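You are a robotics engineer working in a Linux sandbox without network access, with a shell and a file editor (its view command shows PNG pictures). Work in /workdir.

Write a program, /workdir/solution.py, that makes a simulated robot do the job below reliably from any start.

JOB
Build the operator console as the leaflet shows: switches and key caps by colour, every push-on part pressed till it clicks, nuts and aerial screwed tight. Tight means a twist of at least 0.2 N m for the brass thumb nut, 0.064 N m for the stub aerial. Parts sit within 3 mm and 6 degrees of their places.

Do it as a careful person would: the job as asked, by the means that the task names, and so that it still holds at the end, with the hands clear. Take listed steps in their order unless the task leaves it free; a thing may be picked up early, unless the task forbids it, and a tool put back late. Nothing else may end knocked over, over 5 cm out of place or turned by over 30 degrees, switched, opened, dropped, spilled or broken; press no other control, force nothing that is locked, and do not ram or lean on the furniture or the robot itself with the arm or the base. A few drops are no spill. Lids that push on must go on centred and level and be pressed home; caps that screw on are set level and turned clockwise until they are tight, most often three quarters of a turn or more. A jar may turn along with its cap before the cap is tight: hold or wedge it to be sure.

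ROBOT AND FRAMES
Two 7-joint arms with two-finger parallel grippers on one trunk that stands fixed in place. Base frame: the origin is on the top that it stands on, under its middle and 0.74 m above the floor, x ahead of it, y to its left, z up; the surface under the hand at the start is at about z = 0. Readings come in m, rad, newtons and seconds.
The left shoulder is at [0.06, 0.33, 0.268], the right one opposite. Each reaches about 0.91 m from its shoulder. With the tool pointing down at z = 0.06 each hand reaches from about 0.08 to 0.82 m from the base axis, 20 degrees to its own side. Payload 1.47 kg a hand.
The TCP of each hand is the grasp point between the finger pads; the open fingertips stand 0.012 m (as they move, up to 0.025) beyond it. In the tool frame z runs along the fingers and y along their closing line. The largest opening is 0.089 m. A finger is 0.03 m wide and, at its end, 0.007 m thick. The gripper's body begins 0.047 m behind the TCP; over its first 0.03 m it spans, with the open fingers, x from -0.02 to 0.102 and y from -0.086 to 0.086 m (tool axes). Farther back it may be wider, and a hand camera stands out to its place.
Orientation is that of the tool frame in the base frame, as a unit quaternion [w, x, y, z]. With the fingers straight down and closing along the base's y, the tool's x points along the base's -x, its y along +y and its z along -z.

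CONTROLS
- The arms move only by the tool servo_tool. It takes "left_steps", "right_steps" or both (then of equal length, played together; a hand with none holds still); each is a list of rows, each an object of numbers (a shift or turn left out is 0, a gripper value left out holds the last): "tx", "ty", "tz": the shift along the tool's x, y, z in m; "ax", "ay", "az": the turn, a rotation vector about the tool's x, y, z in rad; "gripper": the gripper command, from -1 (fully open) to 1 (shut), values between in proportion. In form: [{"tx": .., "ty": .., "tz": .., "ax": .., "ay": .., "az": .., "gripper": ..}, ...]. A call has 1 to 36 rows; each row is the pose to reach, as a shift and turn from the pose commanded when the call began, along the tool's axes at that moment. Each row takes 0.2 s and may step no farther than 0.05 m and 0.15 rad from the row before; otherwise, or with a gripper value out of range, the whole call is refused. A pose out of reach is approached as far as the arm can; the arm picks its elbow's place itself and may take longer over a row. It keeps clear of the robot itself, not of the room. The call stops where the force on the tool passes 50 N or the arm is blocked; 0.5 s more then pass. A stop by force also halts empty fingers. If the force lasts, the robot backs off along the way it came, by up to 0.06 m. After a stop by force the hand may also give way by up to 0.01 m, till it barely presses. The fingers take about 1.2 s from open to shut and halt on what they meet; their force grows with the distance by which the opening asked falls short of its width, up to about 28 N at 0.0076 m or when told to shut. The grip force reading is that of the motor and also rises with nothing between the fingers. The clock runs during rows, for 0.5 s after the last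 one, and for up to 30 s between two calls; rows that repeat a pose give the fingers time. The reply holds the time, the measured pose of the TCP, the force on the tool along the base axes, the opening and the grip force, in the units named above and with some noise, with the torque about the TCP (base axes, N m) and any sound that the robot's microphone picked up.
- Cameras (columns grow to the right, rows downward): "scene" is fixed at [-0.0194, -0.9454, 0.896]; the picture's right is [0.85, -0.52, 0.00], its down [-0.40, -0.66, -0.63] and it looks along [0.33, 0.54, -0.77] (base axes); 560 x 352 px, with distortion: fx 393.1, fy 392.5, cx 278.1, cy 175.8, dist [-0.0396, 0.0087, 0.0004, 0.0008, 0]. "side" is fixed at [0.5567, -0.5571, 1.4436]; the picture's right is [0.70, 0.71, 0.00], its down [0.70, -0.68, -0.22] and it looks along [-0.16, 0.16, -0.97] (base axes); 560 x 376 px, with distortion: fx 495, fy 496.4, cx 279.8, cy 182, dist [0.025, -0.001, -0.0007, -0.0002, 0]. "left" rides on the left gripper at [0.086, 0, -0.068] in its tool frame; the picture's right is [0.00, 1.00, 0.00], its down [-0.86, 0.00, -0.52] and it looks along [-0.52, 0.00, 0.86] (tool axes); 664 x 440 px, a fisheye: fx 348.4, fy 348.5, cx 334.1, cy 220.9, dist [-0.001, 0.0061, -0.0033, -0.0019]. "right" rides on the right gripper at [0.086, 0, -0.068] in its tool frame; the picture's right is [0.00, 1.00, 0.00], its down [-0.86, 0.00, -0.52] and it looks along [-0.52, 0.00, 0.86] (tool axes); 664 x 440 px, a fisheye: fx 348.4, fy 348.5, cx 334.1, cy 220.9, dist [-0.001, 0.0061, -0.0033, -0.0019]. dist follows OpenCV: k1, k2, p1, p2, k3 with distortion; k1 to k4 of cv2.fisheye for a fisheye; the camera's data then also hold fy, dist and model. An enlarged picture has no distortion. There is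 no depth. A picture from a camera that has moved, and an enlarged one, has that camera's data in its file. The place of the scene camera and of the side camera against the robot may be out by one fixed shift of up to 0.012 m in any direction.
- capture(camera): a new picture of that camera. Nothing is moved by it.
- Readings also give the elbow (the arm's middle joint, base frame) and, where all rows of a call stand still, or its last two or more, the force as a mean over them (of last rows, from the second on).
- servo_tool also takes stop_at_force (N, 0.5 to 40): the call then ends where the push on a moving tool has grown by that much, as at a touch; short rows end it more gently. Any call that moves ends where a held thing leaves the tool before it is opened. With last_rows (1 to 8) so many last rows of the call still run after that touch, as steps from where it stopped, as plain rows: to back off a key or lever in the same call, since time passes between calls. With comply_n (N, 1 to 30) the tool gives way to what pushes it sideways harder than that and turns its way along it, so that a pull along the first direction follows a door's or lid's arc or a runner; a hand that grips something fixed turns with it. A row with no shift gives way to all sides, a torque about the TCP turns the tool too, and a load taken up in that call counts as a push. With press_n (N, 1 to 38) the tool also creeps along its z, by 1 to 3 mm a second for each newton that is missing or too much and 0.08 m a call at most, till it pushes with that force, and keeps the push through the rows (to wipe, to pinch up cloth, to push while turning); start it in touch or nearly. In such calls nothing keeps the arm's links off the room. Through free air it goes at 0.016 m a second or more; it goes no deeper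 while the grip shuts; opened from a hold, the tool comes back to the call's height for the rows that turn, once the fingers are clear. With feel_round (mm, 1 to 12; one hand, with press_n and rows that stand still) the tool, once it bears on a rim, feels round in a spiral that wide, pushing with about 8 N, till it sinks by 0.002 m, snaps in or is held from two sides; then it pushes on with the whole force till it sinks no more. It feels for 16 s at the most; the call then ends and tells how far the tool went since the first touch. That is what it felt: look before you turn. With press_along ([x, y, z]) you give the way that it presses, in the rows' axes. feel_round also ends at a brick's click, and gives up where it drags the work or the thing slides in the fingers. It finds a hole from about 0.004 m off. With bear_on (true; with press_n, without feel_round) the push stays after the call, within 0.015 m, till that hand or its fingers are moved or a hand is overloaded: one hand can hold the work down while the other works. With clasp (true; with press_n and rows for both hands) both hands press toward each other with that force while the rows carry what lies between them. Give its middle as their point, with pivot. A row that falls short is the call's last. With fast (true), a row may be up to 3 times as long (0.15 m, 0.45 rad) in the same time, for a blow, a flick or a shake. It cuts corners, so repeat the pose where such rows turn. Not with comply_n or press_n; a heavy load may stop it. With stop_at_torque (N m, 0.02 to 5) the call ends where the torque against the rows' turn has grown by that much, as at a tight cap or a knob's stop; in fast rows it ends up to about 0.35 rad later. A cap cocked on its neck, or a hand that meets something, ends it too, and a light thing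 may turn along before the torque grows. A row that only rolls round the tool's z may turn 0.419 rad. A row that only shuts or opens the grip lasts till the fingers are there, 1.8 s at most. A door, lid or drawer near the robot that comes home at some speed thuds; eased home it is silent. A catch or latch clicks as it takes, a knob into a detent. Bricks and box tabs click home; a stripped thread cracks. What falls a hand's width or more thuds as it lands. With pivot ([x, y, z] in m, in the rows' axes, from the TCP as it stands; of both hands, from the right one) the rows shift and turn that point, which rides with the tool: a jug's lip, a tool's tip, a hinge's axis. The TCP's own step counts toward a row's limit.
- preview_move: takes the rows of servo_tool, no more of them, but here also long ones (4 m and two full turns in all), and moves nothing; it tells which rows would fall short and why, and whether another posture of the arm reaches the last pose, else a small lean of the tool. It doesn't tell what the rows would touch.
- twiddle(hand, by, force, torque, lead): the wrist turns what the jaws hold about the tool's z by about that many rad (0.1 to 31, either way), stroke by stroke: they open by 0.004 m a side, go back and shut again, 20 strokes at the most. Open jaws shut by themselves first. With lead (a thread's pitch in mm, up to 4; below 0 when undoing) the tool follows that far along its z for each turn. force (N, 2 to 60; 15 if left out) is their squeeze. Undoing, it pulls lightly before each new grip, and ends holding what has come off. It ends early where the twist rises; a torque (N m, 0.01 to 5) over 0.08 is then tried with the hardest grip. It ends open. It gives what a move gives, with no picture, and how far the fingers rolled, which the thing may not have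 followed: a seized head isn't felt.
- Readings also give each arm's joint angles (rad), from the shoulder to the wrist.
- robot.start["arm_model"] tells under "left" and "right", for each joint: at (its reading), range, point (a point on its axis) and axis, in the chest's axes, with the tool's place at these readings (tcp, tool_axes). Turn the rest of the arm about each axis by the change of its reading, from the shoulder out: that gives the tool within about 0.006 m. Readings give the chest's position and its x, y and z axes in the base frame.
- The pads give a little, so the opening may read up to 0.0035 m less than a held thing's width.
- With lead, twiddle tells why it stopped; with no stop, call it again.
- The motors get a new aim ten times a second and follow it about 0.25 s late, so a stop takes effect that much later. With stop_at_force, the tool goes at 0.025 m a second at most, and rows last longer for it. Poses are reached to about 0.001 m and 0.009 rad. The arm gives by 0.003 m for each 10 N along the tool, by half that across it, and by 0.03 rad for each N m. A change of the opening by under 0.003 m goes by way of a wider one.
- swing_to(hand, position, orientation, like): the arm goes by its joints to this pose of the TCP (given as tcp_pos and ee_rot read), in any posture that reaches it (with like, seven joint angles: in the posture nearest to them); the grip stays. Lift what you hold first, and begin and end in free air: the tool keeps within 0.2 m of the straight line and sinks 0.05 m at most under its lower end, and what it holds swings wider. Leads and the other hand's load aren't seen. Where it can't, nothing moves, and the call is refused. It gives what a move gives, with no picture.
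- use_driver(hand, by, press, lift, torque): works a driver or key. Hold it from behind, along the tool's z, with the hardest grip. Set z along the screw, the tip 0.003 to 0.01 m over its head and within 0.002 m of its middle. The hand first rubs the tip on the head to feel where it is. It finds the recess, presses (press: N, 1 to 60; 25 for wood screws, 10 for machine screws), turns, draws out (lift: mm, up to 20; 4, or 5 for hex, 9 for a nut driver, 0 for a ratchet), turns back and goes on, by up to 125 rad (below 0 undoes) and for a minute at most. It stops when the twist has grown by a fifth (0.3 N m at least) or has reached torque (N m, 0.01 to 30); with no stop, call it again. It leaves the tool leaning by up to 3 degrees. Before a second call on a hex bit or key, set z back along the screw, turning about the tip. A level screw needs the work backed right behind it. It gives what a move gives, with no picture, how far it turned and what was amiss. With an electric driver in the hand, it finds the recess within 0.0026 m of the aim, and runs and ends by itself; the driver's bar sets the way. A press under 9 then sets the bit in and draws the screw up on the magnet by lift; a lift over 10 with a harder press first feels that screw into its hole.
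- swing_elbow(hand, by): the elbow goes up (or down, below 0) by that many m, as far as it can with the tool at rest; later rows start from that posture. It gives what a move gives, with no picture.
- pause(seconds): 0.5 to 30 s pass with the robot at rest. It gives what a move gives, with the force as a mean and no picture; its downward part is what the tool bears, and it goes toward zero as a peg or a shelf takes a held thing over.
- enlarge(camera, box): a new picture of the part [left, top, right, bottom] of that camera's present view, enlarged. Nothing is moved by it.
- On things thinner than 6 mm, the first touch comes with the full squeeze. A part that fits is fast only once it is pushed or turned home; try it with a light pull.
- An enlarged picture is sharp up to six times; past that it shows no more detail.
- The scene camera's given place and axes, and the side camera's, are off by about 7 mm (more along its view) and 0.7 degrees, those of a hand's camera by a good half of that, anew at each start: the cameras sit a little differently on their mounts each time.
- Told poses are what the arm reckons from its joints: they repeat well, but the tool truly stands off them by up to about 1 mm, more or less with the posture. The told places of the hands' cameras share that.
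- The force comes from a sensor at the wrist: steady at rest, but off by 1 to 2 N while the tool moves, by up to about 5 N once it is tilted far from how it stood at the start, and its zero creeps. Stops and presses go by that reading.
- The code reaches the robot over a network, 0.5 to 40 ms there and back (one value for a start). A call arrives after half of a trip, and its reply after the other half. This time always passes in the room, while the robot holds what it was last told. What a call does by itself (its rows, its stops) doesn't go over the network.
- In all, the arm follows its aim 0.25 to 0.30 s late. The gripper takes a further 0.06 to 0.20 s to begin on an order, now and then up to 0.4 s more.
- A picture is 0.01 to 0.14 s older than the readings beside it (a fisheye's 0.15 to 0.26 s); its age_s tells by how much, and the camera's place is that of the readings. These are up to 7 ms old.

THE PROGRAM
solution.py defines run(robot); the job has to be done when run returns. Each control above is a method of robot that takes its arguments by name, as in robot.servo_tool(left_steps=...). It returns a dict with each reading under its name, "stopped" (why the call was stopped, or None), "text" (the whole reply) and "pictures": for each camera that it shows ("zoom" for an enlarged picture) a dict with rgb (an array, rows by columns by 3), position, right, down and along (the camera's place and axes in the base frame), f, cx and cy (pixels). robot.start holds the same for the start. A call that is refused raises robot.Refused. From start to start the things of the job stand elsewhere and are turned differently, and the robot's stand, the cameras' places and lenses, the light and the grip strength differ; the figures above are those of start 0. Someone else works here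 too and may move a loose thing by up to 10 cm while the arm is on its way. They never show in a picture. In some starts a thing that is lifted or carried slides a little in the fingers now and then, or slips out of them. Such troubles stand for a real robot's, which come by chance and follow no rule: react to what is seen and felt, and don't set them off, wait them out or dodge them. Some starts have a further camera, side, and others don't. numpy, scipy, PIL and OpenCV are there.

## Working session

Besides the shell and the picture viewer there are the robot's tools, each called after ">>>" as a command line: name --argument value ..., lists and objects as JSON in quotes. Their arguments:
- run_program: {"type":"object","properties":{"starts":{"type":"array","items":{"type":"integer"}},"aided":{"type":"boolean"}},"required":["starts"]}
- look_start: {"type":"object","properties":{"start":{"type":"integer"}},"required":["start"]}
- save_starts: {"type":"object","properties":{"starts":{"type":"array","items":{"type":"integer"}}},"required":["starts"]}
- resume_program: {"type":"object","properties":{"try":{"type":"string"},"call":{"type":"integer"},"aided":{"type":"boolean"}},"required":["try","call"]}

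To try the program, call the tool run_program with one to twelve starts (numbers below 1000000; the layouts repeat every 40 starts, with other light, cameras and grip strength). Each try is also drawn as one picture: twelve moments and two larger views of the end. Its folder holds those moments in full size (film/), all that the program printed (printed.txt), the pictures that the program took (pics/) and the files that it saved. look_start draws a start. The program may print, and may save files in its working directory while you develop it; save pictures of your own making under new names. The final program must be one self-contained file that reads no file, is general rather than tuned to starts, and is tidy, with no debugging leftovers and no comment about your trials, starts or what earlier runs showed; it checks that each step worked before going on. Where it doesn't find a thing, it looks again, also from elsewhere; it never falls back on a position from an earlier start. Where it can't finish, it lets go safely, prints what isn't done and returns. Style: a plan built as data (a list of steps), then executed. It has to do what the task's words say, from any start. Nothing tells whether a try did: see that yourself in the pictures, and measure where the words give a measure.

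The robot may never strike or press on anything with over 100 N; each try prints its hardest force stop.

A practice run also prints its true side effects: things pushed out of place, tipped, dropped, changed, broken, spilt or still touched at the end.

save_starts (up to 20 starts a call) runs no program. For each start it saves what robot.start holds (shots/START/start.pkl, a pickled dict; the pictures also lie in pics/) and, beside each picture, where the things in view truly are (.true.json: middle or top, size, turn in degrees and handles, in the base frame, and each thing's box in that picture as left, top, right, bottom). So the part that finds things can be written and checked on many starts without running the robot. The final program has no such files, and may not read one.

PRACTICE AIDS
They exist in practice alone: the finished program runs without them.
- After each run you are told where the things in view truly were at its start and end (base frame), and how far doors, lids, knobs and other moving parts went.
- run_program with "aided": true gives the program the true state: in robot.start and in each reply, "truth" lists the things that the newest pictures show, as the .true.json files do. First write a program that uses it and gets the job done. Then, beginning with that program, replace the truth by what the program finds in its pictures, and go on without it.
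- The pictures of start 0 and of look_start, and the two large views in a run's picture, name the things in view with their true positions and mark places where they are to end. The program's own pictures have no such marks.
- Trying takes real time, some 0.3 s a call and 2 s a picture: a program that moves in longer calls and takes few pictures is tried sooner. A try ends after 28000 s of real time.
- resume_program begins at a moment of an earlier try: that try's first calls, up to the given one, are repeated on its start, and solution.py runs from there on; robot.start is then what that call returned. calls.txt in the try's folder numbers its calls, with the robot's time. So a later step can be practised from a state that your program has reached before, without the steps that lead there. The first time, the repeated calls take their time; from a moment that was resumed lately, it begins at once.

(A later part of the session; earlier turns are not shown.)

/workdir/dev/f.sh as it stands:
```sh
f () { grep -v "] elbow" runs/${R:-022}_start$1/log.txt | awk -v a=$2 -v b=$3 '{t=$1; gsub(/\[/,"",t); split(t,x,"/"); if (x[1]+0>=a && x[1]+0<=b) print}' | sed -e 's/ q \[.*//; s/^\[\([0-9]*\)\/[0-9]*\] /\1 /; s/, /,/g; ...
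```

```bash
cd /workdir; source dev/f.sh; R=031 f 93 200 700 200 | grep -vE "^[0-9]+ (whole|deck|guide) " | head -60
```

```text
200 over 7.50 [0.0,0.1] F [0,0,0]
202 touch 4.90 [0.0,-0.6] F [0,0,0]
203 press 4.50 [-0.4,-0.7] F [-3,2,7]
206 felt -1.00 [-1.0,-0.1] F [0,0,1] ['the left tool went since the first touch: [-0.0007,0.0004,-0.0053]','heard: snap','stopped in row 6 (left hand): it sank and bears again,or is held from two side
210 after 0.95 [0.0,-0.0,0.1]mm [0,0,0] v24
210 ===== motor call 155
229 measured motor(0.446,-0.018,-0;0.26) moved [0.5,-0.5] v25
239 held 0.74 [0.58,0.243,0.0] v26
240 picked right w 0.02 [0.45,-0.02,0.1,-2.75,-0.0]
243 !! servo_tool stopped in row 8 (right hand): the held thing left the tool; the commanded pose is now the measured one []
244 MISHAP the motor is no longer where it was
250 observe [0.384,-0.274] v27
250 comb upturned motor(0.565,-0.384,0;0.16) upturned motor(0.566,-0.308,-0;0.14) upturned motor(0.564,-0.311,-0;0.11) upturned motor(0.378,-0.215,z9,-0;0.03) upturned motor(0.249,-0.267,0;-0.00) uptu
262 observe [0.232,-0.121] v28
262 comb lying motor(0.046,-0.010,-22;0.24) upturned motor(0.050,-0.011,-0;0.22) upturned motor(0.105,-0.283,-0;0.16) upturned motor(0.105,-0.283,-0;0.16) lying motor(0.375,-0.203,z9,-177;-0.02) lying
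273 observe [0.528,-0.389] v29
273 comb upturned motor(0.571,-0.386,0;0.21) upturned motor(0.435,-0.285,z28,-0;0.16) upturned motor(0.514,-0.538,0;0.05) upturned motor(0.514,-0.538,0;0.05) lying motor(0.658,-0.219,180;0.00) upturne
284 observe [0.255,-0.392] v30
284 comb lying motor(0.076,-0.385,19;0.32) upturned motor(0.112,-0.361,-0;0.20) upturned motor(0.119,-0.323,-0;0.16) upturned motor(0.079,-0.383,0;0.16) lying motor(0.373,-0.232,z9,-106;0.04) lying mo
296 observe [0.52,-0.136] v31
296 comb lying motor(0.583,-0.153,-18;0.33) upturned motor(0.576,-0.082,0;0.19) motor(0.437,-0.266,z28,0;0.13) upturned motor(0.436,-0.265,z28,0;0.12) lying motor(0.435,-0.266,z28,71;0.10) motor(0.393
296 picked NONE
308 observe [0.583,-0.153] v32
308 picked NONE
311 observe [0.583,-0.153] v33
311 picked NONE
315 observe [0.583,-0.153] v34
315 picked NONE
318 observe [0.583,-0.153] v35
318 picked NONE
321 observe [0.583,-0.153] v36
321 picked NONE
325 observe [0.583,-0.153] v37
325 MISHAP no good hold on the motor was found
329 observe [0.228,-0.172] v38
329 comb lying motor(0.078,-0.275,-15;0.29) upturned motor(0.107,-0.290,0;0.20) upturned motor(0.107,-0.290,0;0.20) lying motor(0.374,-0.230,z9,-105;0.20) upturned motor(0.369,-0.230,z9,0;0.18) lying 
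339 observe [0.535,-0.179] v39
339 comb lying motor(0.584,-0.148,1;0.22) lying motor(0.584,-0.148,1;0.22) upturned motor(0.436,-0.269,z22,0;0.14) motor(0.434,-0.271,z22,0;0.14) lying motor(0.434,-0.271,z22,68;0.13) upturned motor(0
350 observe [0.246,-0.453] v40
350 comb lying motor(0.076,-0.386,18;0.24) upturned motor(0.113,-0.362,0;0.20) upturned motor(0.113,-0.362,0;0.20) upturned motor(0.113,-0.362,-0;0.20) lying motor(0.114,-0.357,-126;0.12) lying motor(
361 observe [0.504,-0.441] v41
361 comb upturned motor(0.569,-0.388,0;0.26) lying motor(0.433,-0.283,z22,-72;0.11) upturned motor(0.434,-0.286,z22,0;0.08) upturned motor(0.434,-0.286,z22,0;0.08) motor(0.433,-0.287,z22,-0;0.07) lyin
380 observe [0.227,0.143] v42
380 comb lying motor(0.257,0.316,111;0.21) lying motor(0.100,0.288,-141;0.18) upturned motor(0.101,0.283,0;0.18) upturned motor(0.101,0.283,-0;0.18) upturned motor(0.080,0.272,0;0.17) upturned motor(0
392 observe [0.528,0.143] v43
392 comb lying motor(0.575,0.018,-107;0.12) lying motor(0.575,0.018,-107;0.12) upturned motor(0.577,0.018,0;0.12) upturned motor(0.577,0.018,-0;0.12) motor(0.627,0.019,-0;0.01) lying motor(0.444,0.129
409 observe [0.251,-0.745] v44
409 comb upturned motor(0.209,-0.731,-0;0.04) upturned motor(0.086,-0.765,0;0.04) upturned motor(0.133,-0.731,0;0.04) upturned motor(0.153,-0.765,0;0.03) upturned motor(0.082,-0.731,0;0.03) upturned m
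420 observe [0.493,-0.779] v45
420 comb lying motor(0.627,-0.738,55;0.07) lying motor(0.627,-0.738,55;0.07) upturned motor(0.370,-0.734,0;0.06) upturned motor(0.370,-0.734,0;0.06) upturned motor(0.510,-0.736,-0;0.05) upturned motor
434 observe [0.23,0.466] v46
434 comb upturned motor(0.082,0.385,0;0.22) upturned motor(0.107,0.367,0;0.16) upturned motor(0.107,0.367,0;0.16) lying motor(0.098,0.375,-46;0.16) lying motor(0.259,0.598,89;0.14) lying motor(0.259,0
447 observe [0.519,0.446] v47
447 comb upturned motor(0.441,0.576,-0;0.24) upturned motor(0.441,0.576,-0;0.24) upturned motor(0.441,0.576,-0;0.24) lying motor(0.696,0.545,177;0.17) lying motor(0.425,0.596,-177;0.17) upturned motor
447 picked NONE
470 no way right [-0.014,-0.219,0.113,2.593,0.75]
470 no way right [0.186,-0.285,0.113,6.193,0.75]
470 observe [0.078,-0.275] None
470 picked NONE
470 preview right hand would fall short: row 1,2 (row 1: joint 1,7 at its end (1 is at the shoulder); short by 0.016 m and 0.244 rad; another posture of the arm reaches the last pose)
```

```bash
cd /workdir; for d in runs/031_*; do grep -HE '!!|REFUSED|undo|top[0-9 ]' $d/log.txt | cut -c6-170 | head -4; done
```

```text
031_start103/log.txt:[486/714] !! servo_tool stopped in row 10 (right hand): the held thing left the tool; the commanded pose is now the measured one []
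031_start106/log.txt:[307/441] !! servo_tool None ['heard: thud']
031_start106/log.txt:[308/442] !! servo_tool stopped in row 3 (right hand): the held thing left the tool; the commanded pose is now the measured one []
031_start92/log.txt:[1480/2293] undo 7.70 [-0.5, 0.0] F [0, 0, -1] ['fingers rolled: -5.236', 'stopped: it has come off its thread and is still held']
031_start93/log.txt:[243/358] !! servo_tool stopped in row 8 (right hand): the held thing left the tool; the commanded pose is now the measured one []
031_start93/log.txt:[1855/2760] !! servo_tool stopped in row 1 (right hand): the held thing left the tool; the commanded pose is now the measured one []
031_start95/log.txt:[200/326] top 0.10 [-0.1, 0.2] F [0, 0, 1] ['heard: snap']
031_start95/log.txt:[250/391] top 0.30 [0.4, -0.1] F [0, 0, 0] ['heard: snap']
031_start95/log.txt:[525/791] !! servo_tool stopped in row 13 (right hand): the held thing left the tool; the commanded pose is now the measured one []
```

```bash
cd /workdir; ls; wc -l src/*; cat dev/build.sh dev/final.sh; ls runs 2>/dev/null | tail -20; ls | head -50
```

```text
__pycache__
dev
pics
runs
shots
solution.py
src
start0
tmp
  296 src/a_shapes.py
  305 src/b_vision.py
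  325 src/c_hand.py
  196 src/d_bench.py
  725 src/e_job.py
   77 src/z_debug.py
 1924 total
#!/bin/bash
cd /workdir; cat src/[a-z]_*.py > solution.py; python3 -m py_compile solution.py && echo built $(wc -l < solution.py)
#!/bin/bash
# clean build: no z_debug, no trace/say lines
cd /workdir; cat src/[a-y]_*.py | grep -vE '^\s*(trace|say)\(' | sed -e :a -e '/^\n*$/{$d;N;ba' -e '}' > ${1:-solution.py}; python3 -m py_compile ${1:-solution.py} && echo clean $(wc -l < ${1:-solution.py}); awk 'length>120{print FILENAME": "FNR": "length}' ${1:-solution.py}
028_start87
028_start89
028_start90
028_start91
028_start94
028_start97
029_start85
030_start85
031_start102
031_start103
031_start104
031_start105
031_start106
031_start125
031_start84
031_start88
031_start92
031_start93
031_start95
031_start99
__pycache__
dev
pics
runs
shots
solution.py
src
start0
tmp
```

```bash
cd /workdir; cat src/d_bench.py
```

```text
# ------------------------------------------------------------------------------ the bench

ROBOT_FEET = [Solid('white', (0, 210), 112, (60, y)) for y in (-330, 330)] + [
    Solid('white', (0, 20), 132, (60, y)) for y in (-330, 330)] + [Solid('black', (0, 600), 110)]
WALL = [Solid('white', (0, 900), (3000, 200), (0, 555))]       # from where the shell first stands
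SURE_ENOUGH = 0.3       # the least score with which a sighting counts as a part
QUITE_SURE = 0.45


class Bench:
    """What is known to stand where."""

    def __init__(self):
        self.shell = None
        self.fitted = [Thing('shell', np.eye(4))]       # the console, in the shell's frame
        self.things = []        # loose parts, and whatever else must not be touched
        self.fixtures = [(ROBOT_FEET, np.eye(4))]

    @property
    def deck(self):
        """The uppermost large part of the console."""
        return [part for part in self.fitted if part.kind.large][-1]

    def named(self, part):
        """The sightings of a loose part, the likeliest first; amid clutter they are less likely."""
        def likelihood(thing):
            amid = any(other.name == 'clutter' for other in self.near(thing.middle, 0.13))
            return thing.score - 0.2 * (amid and thing.score < 0.65)

        return sorted((thing for thing in self.things if thing.part == part), key=likelihood, reverse=True)

    def near(self, point, radius):
        """The small things within the radius of the point."""
        return [thing for thing in self.things
                if not thing.kind.large and norm(thing.middle[:2] - point[:2]) < radius]

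    def on_seat(self, step):
        """The sightings of the step's part at its seat."""
        return [thing for thing in self.near((self.shell.place @ step.place)[:3, 3], 0.012) if thing.part == step.part]

    def forget(self, things):
        self.things = [thing for thing in self.things if thing not in things]

    def console(self, without=None):
        return [(part.kind.solids, self.shell.place @ part.place)
                for part in self.fitted if part is not without]

    def screens(self):
        """The large things, which can hide small ones."""
        scene = self.fixtures[:1] + [thing.body for thing in self.things if thing.kind.large]
        return scene + [body for body, part in zip(self.console(), self.fitted) if part.kind.large]

    def backdrop(self):
        """All that is known well enough to be expected in a picture."""
        return self.console() + [thing.body for thing in self.things if thing.kind.large or thing.score > QUITE_SURE]

    def scene(self, without=None):
        scene = self.fixtures + [thing.body for thing in self.things if thing is not without]
        return scene + (self.console() if self.shell else [])

    def clearances(self, centres, radii, without=None):
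        """For each set of spheres, the least gap between them and everything on the bench."""
        radii = np.broadcast_to(radii, centres.shape[:2])
        # The spheres of the arm, which are the large ones, keep well off the bench itself too.
        gaps = np.where(radii > 0.04, np.minimum(centres[..., 2] - radii - 0.02, 0.03), 0.03)
        for solids, place in self.scene(without):
            local = apply(inv(place), centres)
            for solid in solids:
                near = local[..., 2] - radii < solid.top + 0.03
                if near.any():
                    gaps[near] = np.minimum(gaps[near], solid.distance(local[near]) - radii[near])
        return gaps.min(1)

    def floor_at(self, point):
        """The spot of the console or bench on which something dropped over the point would land."""
        depth, _ = cast(self.console(), np.r_[point[:2], 1], np.array([[0, 0, -1.0]]))
        return np.r_[point[:2], max(1 - depth[0], 0)]

    def find_large(self, name, views, near=None, height=0.0, spread=ON_BENCH):
        """Searches a mosaic of the views for a large thing; None if it is not there."""
        points, seen = mosaic(views, (0.38, -0.17), 0.8, 0.004, height + 0.005)
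        points, seen = points[100:-100] - [0, 0, 0.005], seen[100:-100]
        yaws, allowed = np.arange(0, 2 * np.pi, 0.1) if KINDS[name].turns else [0], 1
        if near is not None:
            allowed = norm(points - near, axis=-1) < 0.3
        elif self.shell:
            allowed = norm(points - self.shell.middle, axis=-1) < 0.72
        # Glare can make the board lighter than the bench, so it is sought by its hue.
        found = guesses(name, points, seen, yaws, allowed, (name != 'board', 1, 1))
        for thing in found:
            nearest = min(views, key=lambda view: norm(view.eye - thing.middle))
            thing.place, agreed = align([nearest], [thing.body], spread, 0.012, 0.005)
            thing.score *= 0.4 if name == 'ball' else agreed
        best = max(found, key=lambda thing: thing.score)
        return best if best.score > 0.2 else None

    def note_large(self, views):
        for name in ('ball', 'board', 'plate'):
            if all(part.name != name for part in self.fitted) and (thing := self.find_large(name, views)):
                self.forget(self.named(name))
                self.things.append(thing)

    def note_fallen(self, view, name):
        """Notes a large part if the view shows it, be it flat on the bench or askew on something."""
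        flat = self.find_large(name, [view])
        found = [flat, *(self.find_large(name, [view], None, height, ASKEW) for height in (0.01, 0.035))]
        trace('fallen', *[_d(t) + str(step_of(t.place)[2:5].round(3)) for t in found if t], view=view, bodies=[t.body for t in found if t])
        for thing in filter(None, found[1:]):
            thing.stray = True
        found = [*filter(None, found), *self.named(name)]
        self.forget(self.named(name))
        self.things += sorted(found, key=lambda thing: thing.score - 0.15 * thing.stray)[-1:]

    def note_leaflet(self, views):
        """Finds the leaflet, which stands behind the shell in the arms' way."""
        leaflet = Thing('leaflet', self.shell.place @ pose(0.02, 0.3))
        views = sorted(views, key=lambda view: norm(view.eye - leaflet.middle))[:4]
        leaflet.place = leaflet_pose(views, leaflet.place)
        leaflet.place, leaflet.score = align(views, [leaflet.body], ON_BENCH, 0.004, 0.005)
        self.forget(self.named('leaflet'))
        self.things.append(leaflet)
        return leaflet

    def note(self, thing):
        """Takes a sighting in, unless a surer one claims the same spot."""
        rivals = [other for other in self.near(thing.middle, 0.03) if 'clutter' in (thing.name, other.name)
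                  or norm(other.middle - thing.middle) < 0.018]
        if all(other.score < thing.score for other in rivals):
            self.forget(rivals)
            self.things.append(thing)

    def scan(self, view, middle, half):
        """Notes the small things that the view shows on the bench."""
        spots = striking_spots(view, middle, half)
        spots = spots[view.sees(spots, self.screens(), 15)]
        for solids, place in self.screens():
            spots = spots[self.apart(solids, place, spots)]
        for spot in spots[norm(spots - self.shell.middle, axis=1) < 0.72]:
            thing = recognise(view, spot * [1, 1, 0], self.screens())
            if thing.score < SURE_ENOUGH:
                colour = view.colours(view.pixels(spot[None, None]))[0, 0]
                if norm(features(colour)[1:]) < 0.45 and colour.mean() < 1.45:
                    continue
                thing = Thing('clutter', pose(*spot[:2]), 0)
            self.note(thing)

    def comb(self, view, part, middle, half):
        """Notes a stray part if the view shows it, any way up, on the bench or on the console."""
        tiles = [self.floor_at(tile) for tile in grid(middle, half, 0.05).reshape(-1, 3)]
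        found = [resemblance(view, tile, name, 0.03) for tile in tiles for name in attitudes(part)]
        sightings = []
        for thing in sorted(found, key=lambda thing: -thing.score)[:25]:
            thing = resemblance(view, self.floor_at(thing.middle), thing.name)
            if view.sees(thing.middle[None], border=15)[0]:
                thing.place, agreed = align([view], [thing.body], ON_BENCH, 0.003, 0.0015, self.screens())
                thing.score = agreed * novelty(view, thing, self.backdrop())
                sightings.append(thing)
        trace('comb', *map(_d, sorted(sightings, key=lambda thing: -thing.score)[:6]), view=view, bodies=[t.body for t in sorted(sightings, key=lambda thing: -thing.score)[:1]])
        best = max(sightings, key=lambda thing: thing.score, default=None)
        if best and best.score > 0.2:
            best.stray = True
            self.note(best)

    def review(self, view, middle, half):
        """Lets a close view overrule what was known of the small things that it shows."""
        known = self.near(middle, half)
        spots = np.array([thing.middle + [0, 0, 0.01] for thing in known]).reshape(-1, 3)
        for thing, shown in zip(known, view.sees(spots, self.screens(), 60)):
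            if shown:
                self.forget([thing])
                if thing.name != 'clutter' and (again := self.confirm(view, thing)):
                    self.things.append(again)
        self.scan(view, middle, half)

    def confirm(self, view, thing):
        """The small part as the view shows it near its known place; None if it is not there."""
        def evidence(seen):
            return seen.score * novelty(view, seen, self.backdrop())

        if thing.stray:
            seen = max((recognise(view, thing.middle, self.screens(), [name]) for name in attitudes(thing.part)),
                       key=evidence)
            seen.stray = True
            return seen if evidence(seen) > 0.1 else None
        seen = recognise(view, thing.middle, self.screens(), attitudes(thing.part))
        if seen.score < 0.5:
            seen = max(seen, recognise(view, thing.middle, self.screens()), key=lambda seen: seen.score)
        return seen if seen.part == thing.part and seen.score > SURE_ENOUGH / 2 else None

    @staticmethod
    def apart(solids, place, spots):
        """Which of the spots are not over or right beside the solids' footprint."""
        local = apply(inv(place), spots) * [1, 1, 0]
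        return np.all([solid.distance(local + [0, 0, solid.low[2]]) > 0.008 for solid in solids], 0)
```

```bash
cd /workdir; sed -n 1,380p src/e_job.py
```

```text
# ------------------------------------------------------------------------------ the plan

@dataclass
class Step:
    part: str
    onto: str               # the part of the console that guides it to its seat
    seat: tuple             # of the part's foot, in the shell's frame
    entry: float            # height of the foot at which the part first meets the console
    fixing: str             # 'click', 'lay' or 'screw'
    yaw: float = 0.0
    torque: float = 0.0     # N m at which a screwed part is tight
    turns: float = 0.0      # about how often it goes round till then
    lead: float = 0.0

    @property
    def place(self):
        return pose(*np.multiply(self.seat, MM), self.yaw)

    @property
    def travel(self):
        return (self.entry - self.seat[2]) * MM

    @property
    def thread(self):
        return self.turns * self.lead * MM


PLAN = [
    *(Step('motor', 'shell', (x, 47, 8.6), 13.9, 'click') for x in (-68, 68)),
    Step('battery', 'shell', (0, 47, 8.6), 12.8, 'lay', yaw=QUARTER),
    Step('board', 'shell', (0, -26, 10.3), 21, 'lay'),
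    Step('encoder', 'board', (68, -2, 13.3), 16.9, 'click'),
    Step('joystick', 'board', (-72, -22, 13.3), 16.9, 'click'),
    *(Step(f'{colour} switch', 'board', (x, -44, 13.3), 16.9, 'click') for colour, x in KEYS.items()),
    Step('plate', 'shell', (0, 0, 30.8), 49, 'lay'),
    *(Step('nut', 'shell', (x, 30, 33.8), 42.7, 'screw', torque=0.2, turns=6, lead=1.25)
      for x in (-112, 112)),
    *(Step(f'{colour} cap', f'{colour} switch', (x, -44, 37.7), 44.1, 'click') for colour, x in KEYS.items()),
    Step('knob', 'encoder', (68, -2, 37.3), 46.2, 'click'),
    Step('grip', 'joystick', (-72, -22, 39), 49, 'click'),
    Step('aerial', 'shell', (60, 94, 22), 28.3, 'screw', torque=0.064, turns=3, lead=1.1),
]

SURVEY = [(0.23, -0.15), (0.52, -0.15), (0.52, -0.45), (0.50, -0.75), (0.23, -0.75), (0.25, -0.45),
          (0.23, 0.15), (0.52, 0.15), (0.52, 0.45), (0.25, 0.45)]
ROOMY = 0.012           # a gap that is ample
NARROW = 0.002          # the least gap that the fingers go into
HOVER_HEIGHT = 0.08     # of the empty fingertips
JAW_PLAY = 0.012        # how much wider than a part the jaws open to take it
TIPPING_PITCH = 1.08    # at which a toppled part is put down
ATTEMPTS = 12           # for each step

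# Holds as (pitch, offset of the part from the fingers' middle); a leaning finger uses its lower corner.
LEANING_HOLDS = [(pitch, -0.016 * pitch) for pitch in (0, 0.25, -0.25, 0.5, -0.5)]
CRAMPED_HOLDS = [(pitch, aside) for pitch in np.linspace(-0.6, 0.6, 11) for aside in np.linspace(-0.02, 0.02, 9)]


def carry_height(kind):
    """Of a carried part's foot; a large one may pivot in the fingers and then hangs lower."""
    return 0.115 if kind.large else 0.065


def hover_height(kind):
    """By how much the hand stands above its grasp to look at a part."""
    return HOVER_HEIGHT - kind.tips + 0.05 * kind.large


@dataclass
class Grasp:
    hand: Hand
    stance: np.ndarray
    load: Thing             # the part as it is to be put down, with its pose in the tool frame
    width: float
    play: float
    cost: float             # of taking the part so
    seating: float = 0.0    # the cost of bringing it to its seat


# ------------------------------------------------------------------------------ the work

class Builder:
    def __init__(self, robot):
        self.robot, self.bench = robot, Bench()
        self.hands = [Hand(robot, 'right'), Hand(robot, 'left')]
        self.random = np.random.default_rng(0)
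        self.failed_grasps = []

    # ---- getting about

    def gaps(self, hand, stances, opening=None, load=None, without=None):
        return self.bench.clearances(*hand.spheres(stances, opening or hand.opening, load), without)

    def routes(self, hand, goal):
        """Clear ways to the goal, the shortest first: straight, or through one or two other stances."""
        start = hand.stance
        ends = self.gaps(hand, [start, goal], load=hand.load).min()
        least = min(ROOMY, ends - 0.2 * abs(ends))

        def detour(share):
            via = start + share * (goal - start)
            via[:3] += self.random.normal(0, [0.1, 0.1, 0.04]) * self.random.uniform(0.3, 1.5)
            via[2] = max(via[2], min(start[2], goal[2]))
            via[3] = self.random.choice([start[3], goal[3], hand.bearing(via) + self.random.uniform(0.6, 5.7)])
            return via

        def length(stances):
            return norm(np.diff(hand.between([start, start, *stances]), axis=0) * [1, 1, 1, 0.1, 0.1], axis=1).sum()

        def candidates():
            yield [goal]
            for shares in ([0.5], [0.15, 0.85]):
                yield from sorted(([*map(detour, shares), goal] for _ in range(250)), key=length)

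        for stances in candidates():
            path = hand.between([start, *stances], 0.015, 0.08)
            if hand.reach_to_spare(path) > min(0, hand.reach_to_spare(start)) - 0.002:
                if all(self.gaps(hand, path[first::4], load=hand.load).min() > least
                       for first in range(min(4, len(path)))):
                    yield stances

    def rise(self, hand):
        """Lifts the hand, or the part in it, above the things on the bench."""
        lowest = hand.aim[2, 3] - fingertip_reach(hand.opening) - HOVER_HEIGHT
        if hand.load:
            lowest = (hand.aim @ hand.load.place)[2, 3] - carry_height(hand.load.kind)
        if lowest < -0.003:
            hand.move(raised(hand.stance, -lowest), shift=0.02)

    def travel(self, hand, goal, then=()):
        """Moves to the goal if it, and the stances that are to follow, can be reached."""
        self.rise(hand)
        for stances in islice(self.routes(hand, goal), 3):
            if hand.can_follow([*stances, *then]):
                if hand.follow(stances):
                    if not hand.folds([goal, *then]):
                        hand.lift_elbow()
                    return True
                if hand.reading['stopped']:
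                    raise Mishap(f'the {hand.name} hand met something on its way')
                break
        return False

    def park(self, hand):
        if not self.travel(hand, hand.rest):
            hand.follow([raised(hand.stance, hand.rest[2] - hand.stance[2])])
        if hand.contorted or not hand.resting:
            hand.swing_home()

    def go(self, hand, goal, then=()):
        """Travels to the goal, with the other hand out of the way and both arms in their usual posture."""
        for each in sorted(self.hands, key=lambda each: each is hand):
            if each.contorted or not (each is hand or each.resting):
                self.park(each)
        for stances, posture in (([hand.stance], ELBOW_UP), ([goal, *then], ELBOW_OUT)):
            if hand.folds(stances) and self.travel(hand, hand.gate(stances[0])):
                hand.swing(hand.gate(stances[0]), posture)
        return self.travel(hand, goal, then)

    # ---- looking

    def observe(self, point, distance):
        """A view of the point and what lies around it, from as straight above as can be."""
        point, options = np.r_[point[:2], 0.0], []
        for hand in self.hands:
            for turn in np.arange(-2.4, 2.5, 0.6):
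                for pitch in (0.75, 0.55, 0.36, 0.18, 0):
                    stance = vantage(point, distance, hand.bearing(point) + np.pi + turn, pitch)
                    cost = abs(pitch - LOOK_ANGLE) + 0.1 * abs(turn) + norm(point[:2] - hand.shoulder)
                    if hand.reach_to_spare(stance) > 0.02:
                        options.append((cost, hand, stance))
        options = [option for option in sorted(options, key=lambda option: option[0])
                   if self.gaps(option[1], option[2], WIDEST)[0] > 2 * ROOMY]
        for _, hand, stance in options[:6]:
            if self.go(hand, stance):
                if hand.opening < WIDEST - 0.005:
                    hand.set_jaws(WIDEST)
                return hand.look(point, 0.52 * distance)
        return None

    def survey(self):
        """Finds the shell and all that lies around it, and calibrates the cameras on the way."""
        bench = self.bench
        for hand in self.hands:
            hand.move(raised(hand.stance, max(0.35 - hand.stance[2], 0)))
            hand.swing_home()
        views = [view for spot in SURVEY if (view := self.observe(spot, 0.42))]
        for hand in self.hands:
            near = [view.image[::8, ::8] for view in views if view.lens is hand.lens][:2]
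            hand.lens.grey = np.percentile(near, 45, axis=(0, 1, 2))
        bench.shell = bench.find_large('shell', views)
        if bench.shell is None:
            raise Mishap('the shell was not found')
        bench.fixtures[1:] = [(WALL, bench.shell.place)]
        for aside in (0.15, -0.15, 0):
            if bench.note_leaflet(views).score > 0.25:
                break
            views += filter(None, [self.observe(apply(bench.shell.place, [aside, 0.2, 0]), 0.42)])
        else:
            raise Mishap('the leaflet was not found')
        bench.note_large(views)
        for hand in self.hands[::-1]:
            self.calibrate(hand, views)
        bench.note_large(views)
        leaflet = bench.note_leaflet(views)
        views += filter(None, [self.observe(apply(leaflet.place, [x, 0, 0]), 0.36) for x in (0.3, -0.3)])
        for view in views:
            bench.scan(view, view.eye, 0.36)

    def prepare(self):
        for _ in range(3):
            try:
                return self.survey()
            except Mishap as mishap:
                print(f'Survey: {mishap}')
        raise Impasse('the bench could not be surveyed')

    def calibrate(self, hand, views):
        """Finds how the camera truly sits on the hand, by viewing one large thing from all round."""
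        subject = self.bench.shell
        if norm(subject.middle[:2] - hand.shoulder) > 0.62:
            subject = min([subject, *self.bench.named('plate'), *self.bench.named('board')],
                          key=lambda thing: abs(norm(thing.middle[:2] - hand.shoulder) - 0.4))
        views = [view for view in views if view.lens is hand.lens and view.sees(subject.middle[None], border=30)[0]]
        for turn, pitch, distance in ((-2.3, 0, 0.2), (-1.1, 0.4, 0.33), (0, 0, 0.18), (1.1, 0.4, 0.2), (2.3, 0, 0.28)):
            stance = vantage(subject.middle, distance, hand.bearing(subject.middle) + np.pi + turn, pitch)
            if hand.reach_to_spare(stance) > 0 and self.gaps(hand, stance)[0] > 2 * ROOMY and self.go(hand, stance):
                views.append(hand.look(subject.middle, 0.15))
        if len(views) > 1:
            for reach in (0.02, 0.004):
                subject.place, _ = align(views, [subject.body], ON_BENCH, reach, 0.004,
                                         mount_spread=[0.005] * 3 + [0.008] * 3)

    def seek(self, part, spots):
        """Looks at one spot after another till one more such part has surely turned up."""
        def count():
            return sum(thing.score > QUITE_SURE for thing in bench.named(part))

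        bench = self.bench
        known = count()
        for spot in spots + self.random.normal(0, 0.015, np.shape(spots)):
            if view := self.observe(spot, 0.36):
                if KINDS[part].large:
                    bench.note_fallen(view, part)
                else:
                    bench.comb(view, part, spot, 0.15)
                    bench.scan(view, view.eye, 0.36)
            if count() > known:
                break

    def find(self, part):
        """The likeliest such loose part; it is sought anew all over the bench if none is known."""
        spots = sorted(SURVEY, key=lambda spot: norm(spot - self.bench.shell.middle[:2]))
        for shift in ((0, 0), (0.08, 0.15)):
            if not self.bench.named(part):
                self.seek(part, np.add(spots, shift))
        if not self.bench.named(part):
            raise Impasse(f'the {part} was not found')
        return self.bench.named(part)[0]

    def find_again(self, thing):
        """Seeks a thing around the place where it went missing."""
        bench = self.bench
        if thing is not bench.shell:
            around = 0.13 * np.array([(0, 0), (-1, 1), (1, -1), (-1, -1), (1, 1)])
            self.seek(thing.part, thing.middle[:2] + around)
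        elif views := [view for y in (-0.2, 0.2, 0) if (view := self.observe(thing.middle + [0, y, 0], 0.42))]:
            if found := bench.find_large(bench.deck.name, views, thing.middle, bench.deck.middle[2]):
                bench.shell.place = found.place @ inv(bench.deck.place)
            for view in views:
                bench.scan(view, view.eye, 0.36)

    def measure(self, hand, thing):
        """Looks closely at the thing and its neighbours, and returns it as it stands now."""
        bench = self.bench
        view = hand.look(thing.middle, 0.16 if thing.kind.large else 0.075)
        if thing.kind.large:
            bench.forget([thing])
            place, agreed = align([view], [thing.body], ASKEW if thing.stray else ON_BENCH, 0.008, 0.003, bench.screens())
            if agreed > 0.55:
                bench.things.append(Thing(thing.name, place, agreed, thing.stray))
        else:
            bench.review(view, thing.middle, 0.085)
        for other in bench.named(thing.part):
            if norm(other.middle - thing.middle) < 0.025:
                return other
        raise Loss(thing)

    def locate(self, view, step, screens=()):
        """Corrects the console's pose, and the view's camera, by what is seen round the step's seat."""
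        bench = self.bench
        deck, guide = bench.deck, next(part for part in bench.fitted if part.name == step.onto)
        place, agreed = align([view], bench.console(), level(0.01, 0.05), 0.014, 0.002, screens)
        trace('whole', agreed, step_of(inv(bench.shell.place @ step.place) @ place @ step.place))
        if agreed < 0.4:
            raise Loss(bench.shell)
        bench.shell.place, view.lens = place, copy(view.lens)
        place, agreed = align([view], [(deck.kind.solids, bench.shell.place @ deck.place)], level(0.001, 0.005),
                              0.002, 0.002, [*bench.console(deck), *screens], [0.001] * 3 + [0.004] * 3)
        trace('deck', agreed, step_of(inv(bench.shell.place @ step.place) @ place @ inv(deck.place) @ step.place))
        if agreed > 0.35:
            bench.shell.place = place @ inv(deck.place)
        place, agreed = align([view], [(guide.kind.solids, bench.shell.place @ guide.place)], level(0.001, 0.002),
                              0.002, 0.002 if guide.kind.large else 0.0007, [*bench.console(guide), *screens])
        trace('guide', agreed, step_of(inv(bench.shell.place @ step.place) @ place @ inv(guide.place) @ step.place), view=view, bodies=bench.console())
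        if agreed > 0.45:
            bench.shell.place = place @ inv(guide.place)

    def see_load(self, hand, view, screens):
        """The held part's pose in the tool frame as the view shows it, and how well it agrees."""
        load, kind = hand.load, hand.load.kind
        place, agreed = align([view], [(kind.solids, view.tool @ load.place)], level(0.002, 0.02),
                              0.003, 0.003 if kind.large else 0.001, screens)
        trace('held', agreed, step_of(inv(view.tool @ load.place) @ place)[[0, 1, 5]] * 1000, view=view, bodies=[(kind.solids, place)])
        return inv(view.tool) @ place, agreed

    def check_hold(self, hand, view):
        """The held part's pose in the tool frame, if it is still held as it was taken."""
        held, agreed = self.see_load(hand, view, self.bench.console())
        if norm(held[:3, 3] - hand.load.middle) > 0.0012 or agreed < (0.55 if hand.load.kind.large else 0.4) * hand.load.score:
            raise Mishap(f'the {hand.load.part} has slid in the fingers')
        return held

    # ---- choosing how to hold a part

    def grasp(self, hand, thing, heading, pitch, aside, width, play=JAW_PLAY):
        """The grasp that has the part so far aside from the fingers' middle; None if it cannot be had."""
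        kind = thing.kind
        corner = (0.0048 if kind.large else 0.0025) + FINGER_HALF * abs(np.sin(pitch)) + aside * np.sin(pitch)
        if corner > kind.tips + (0.007 if kind.large else 0.0035):
            return None
        tips = apply(thing.place, kind.hold) + [0, 0, max(kind.tips, corner)]
        stance = np.r_[tips - apply(tool_at([0, 0, 0, heading, pitch]), [aside, 0, fingertip_reach(width)]),
                       heading, pitch]
        path = np.array([raised(stance, by) for by in (0, 0.012, 0.035, hover_height(kind))])
        spare = hand.reach_to_spare(path)
        if spare < 0 or (gap := self.gaps(hand, path, width + play, without=thing).min()) < NARROW:
            return None
        cost = 3 * max(0, 1 - gap / ROOMY) + max(0, 1 - spare / 0.04)
        cost += 0.15 * abs(hand.twist(stance)) + self.random.uniform(0, 0.2)
        for failed in self.failed_grasps:
            if failed.hand is hand and norm(failed.stance[:2] - stance[:2]) < 0.03:
                cost += 1 + 1.5 * (abs(np.sin(failed.stance[3] - heading)) < 0.4) + 0.7 * (failed.stance[4] == pitch)
        place = pose(*thing.middle, yaw_of(thing.place) if kind.turns in (1, 2) else heading)
        load = Thing(thing.name, inv(tool_at(stance)) @ place, stray=thing.stray)
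        return Grasp(hand, stance, load, width, play, cost)

    def grasps(self, hand, thing, holds, play=JAW_PLAY):
        """The ways in which the hand can take the thing from where it stands."""
        kind = thing.kind
        count = 2 * len(kind.widths) if kind.turns else 16
        for index in range(count):
            heading = yaw_of(thing.place) * bool(kind.turns) + index * 2 * np.pi / count
            width = kind.widths[index % len(kind.widths)]
            farthest = max(0.0101, kind.widths[(index + 1) % len(kind.widths)] / 2 - 0.004)
            for pitch, aside in holds:
                if abs(aside) < farthest and (grasp := self.grasp(hand, thing, heading, pitch, aside, width, play)):
                    grasp.cost += 1.5 * abs(pitch) + 50 * abs(aside) + 0.6 * (kind.large and index % 2) + (play < JAW_PLAY)
                    yield grasp

    def seatings(self, hand, step, load, width):
        """The stances, best first, in which the hand can bring a part so held to its seat."""
        options, count = [], load.kind.turns or 12
        for turn in np.arange(count) * 2 * np.pi / count:
            stance = stance_of(self.bench.shell.place @ step.place @ pose(0, 0, 0, turn) @ inv(load.place))
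            # The fingertips are meant to end just over the seat's rim, so that gap is left out.
            path = np.array([raised(stance, by) for by in (0.004, 0.012, 0.03, carry_height(load.kind))])
            spare = hand.reach_to_spare(path)
            if spare > 0 and (gap := self.gaps(hand, path, width + 0.006).min()) > 0:
                ease = abs(hand.twist(stance)) * (1 if step.fixing == 'screw' else 0.15)
                options.append((3 * max(0, 1 - gap / 0.006) + max(0, 1 - spare / 0.06) + ease, stance))
        return sorted(options, key=lambda option: option[0])

    def direct_grasps(self, hand, thing, step):
        """The grasps from which the part can go straight to its seat."""
        seatings = None
        for grasp in self.grasps(hand, thing, [(0, 0), (0.25, 0), (-0.25, 0)] if thing.kind.large else [(0, 0)]):
            if seatings is None or thing.kind.turns in (1, 2):
                seatings = self.seatings(hand, step, grasp.load, grasp.width)
            if seatings:
                grasp.load.stray, grasp.seating = False, seatings[0][0] + 0.3 * hand.resting
```

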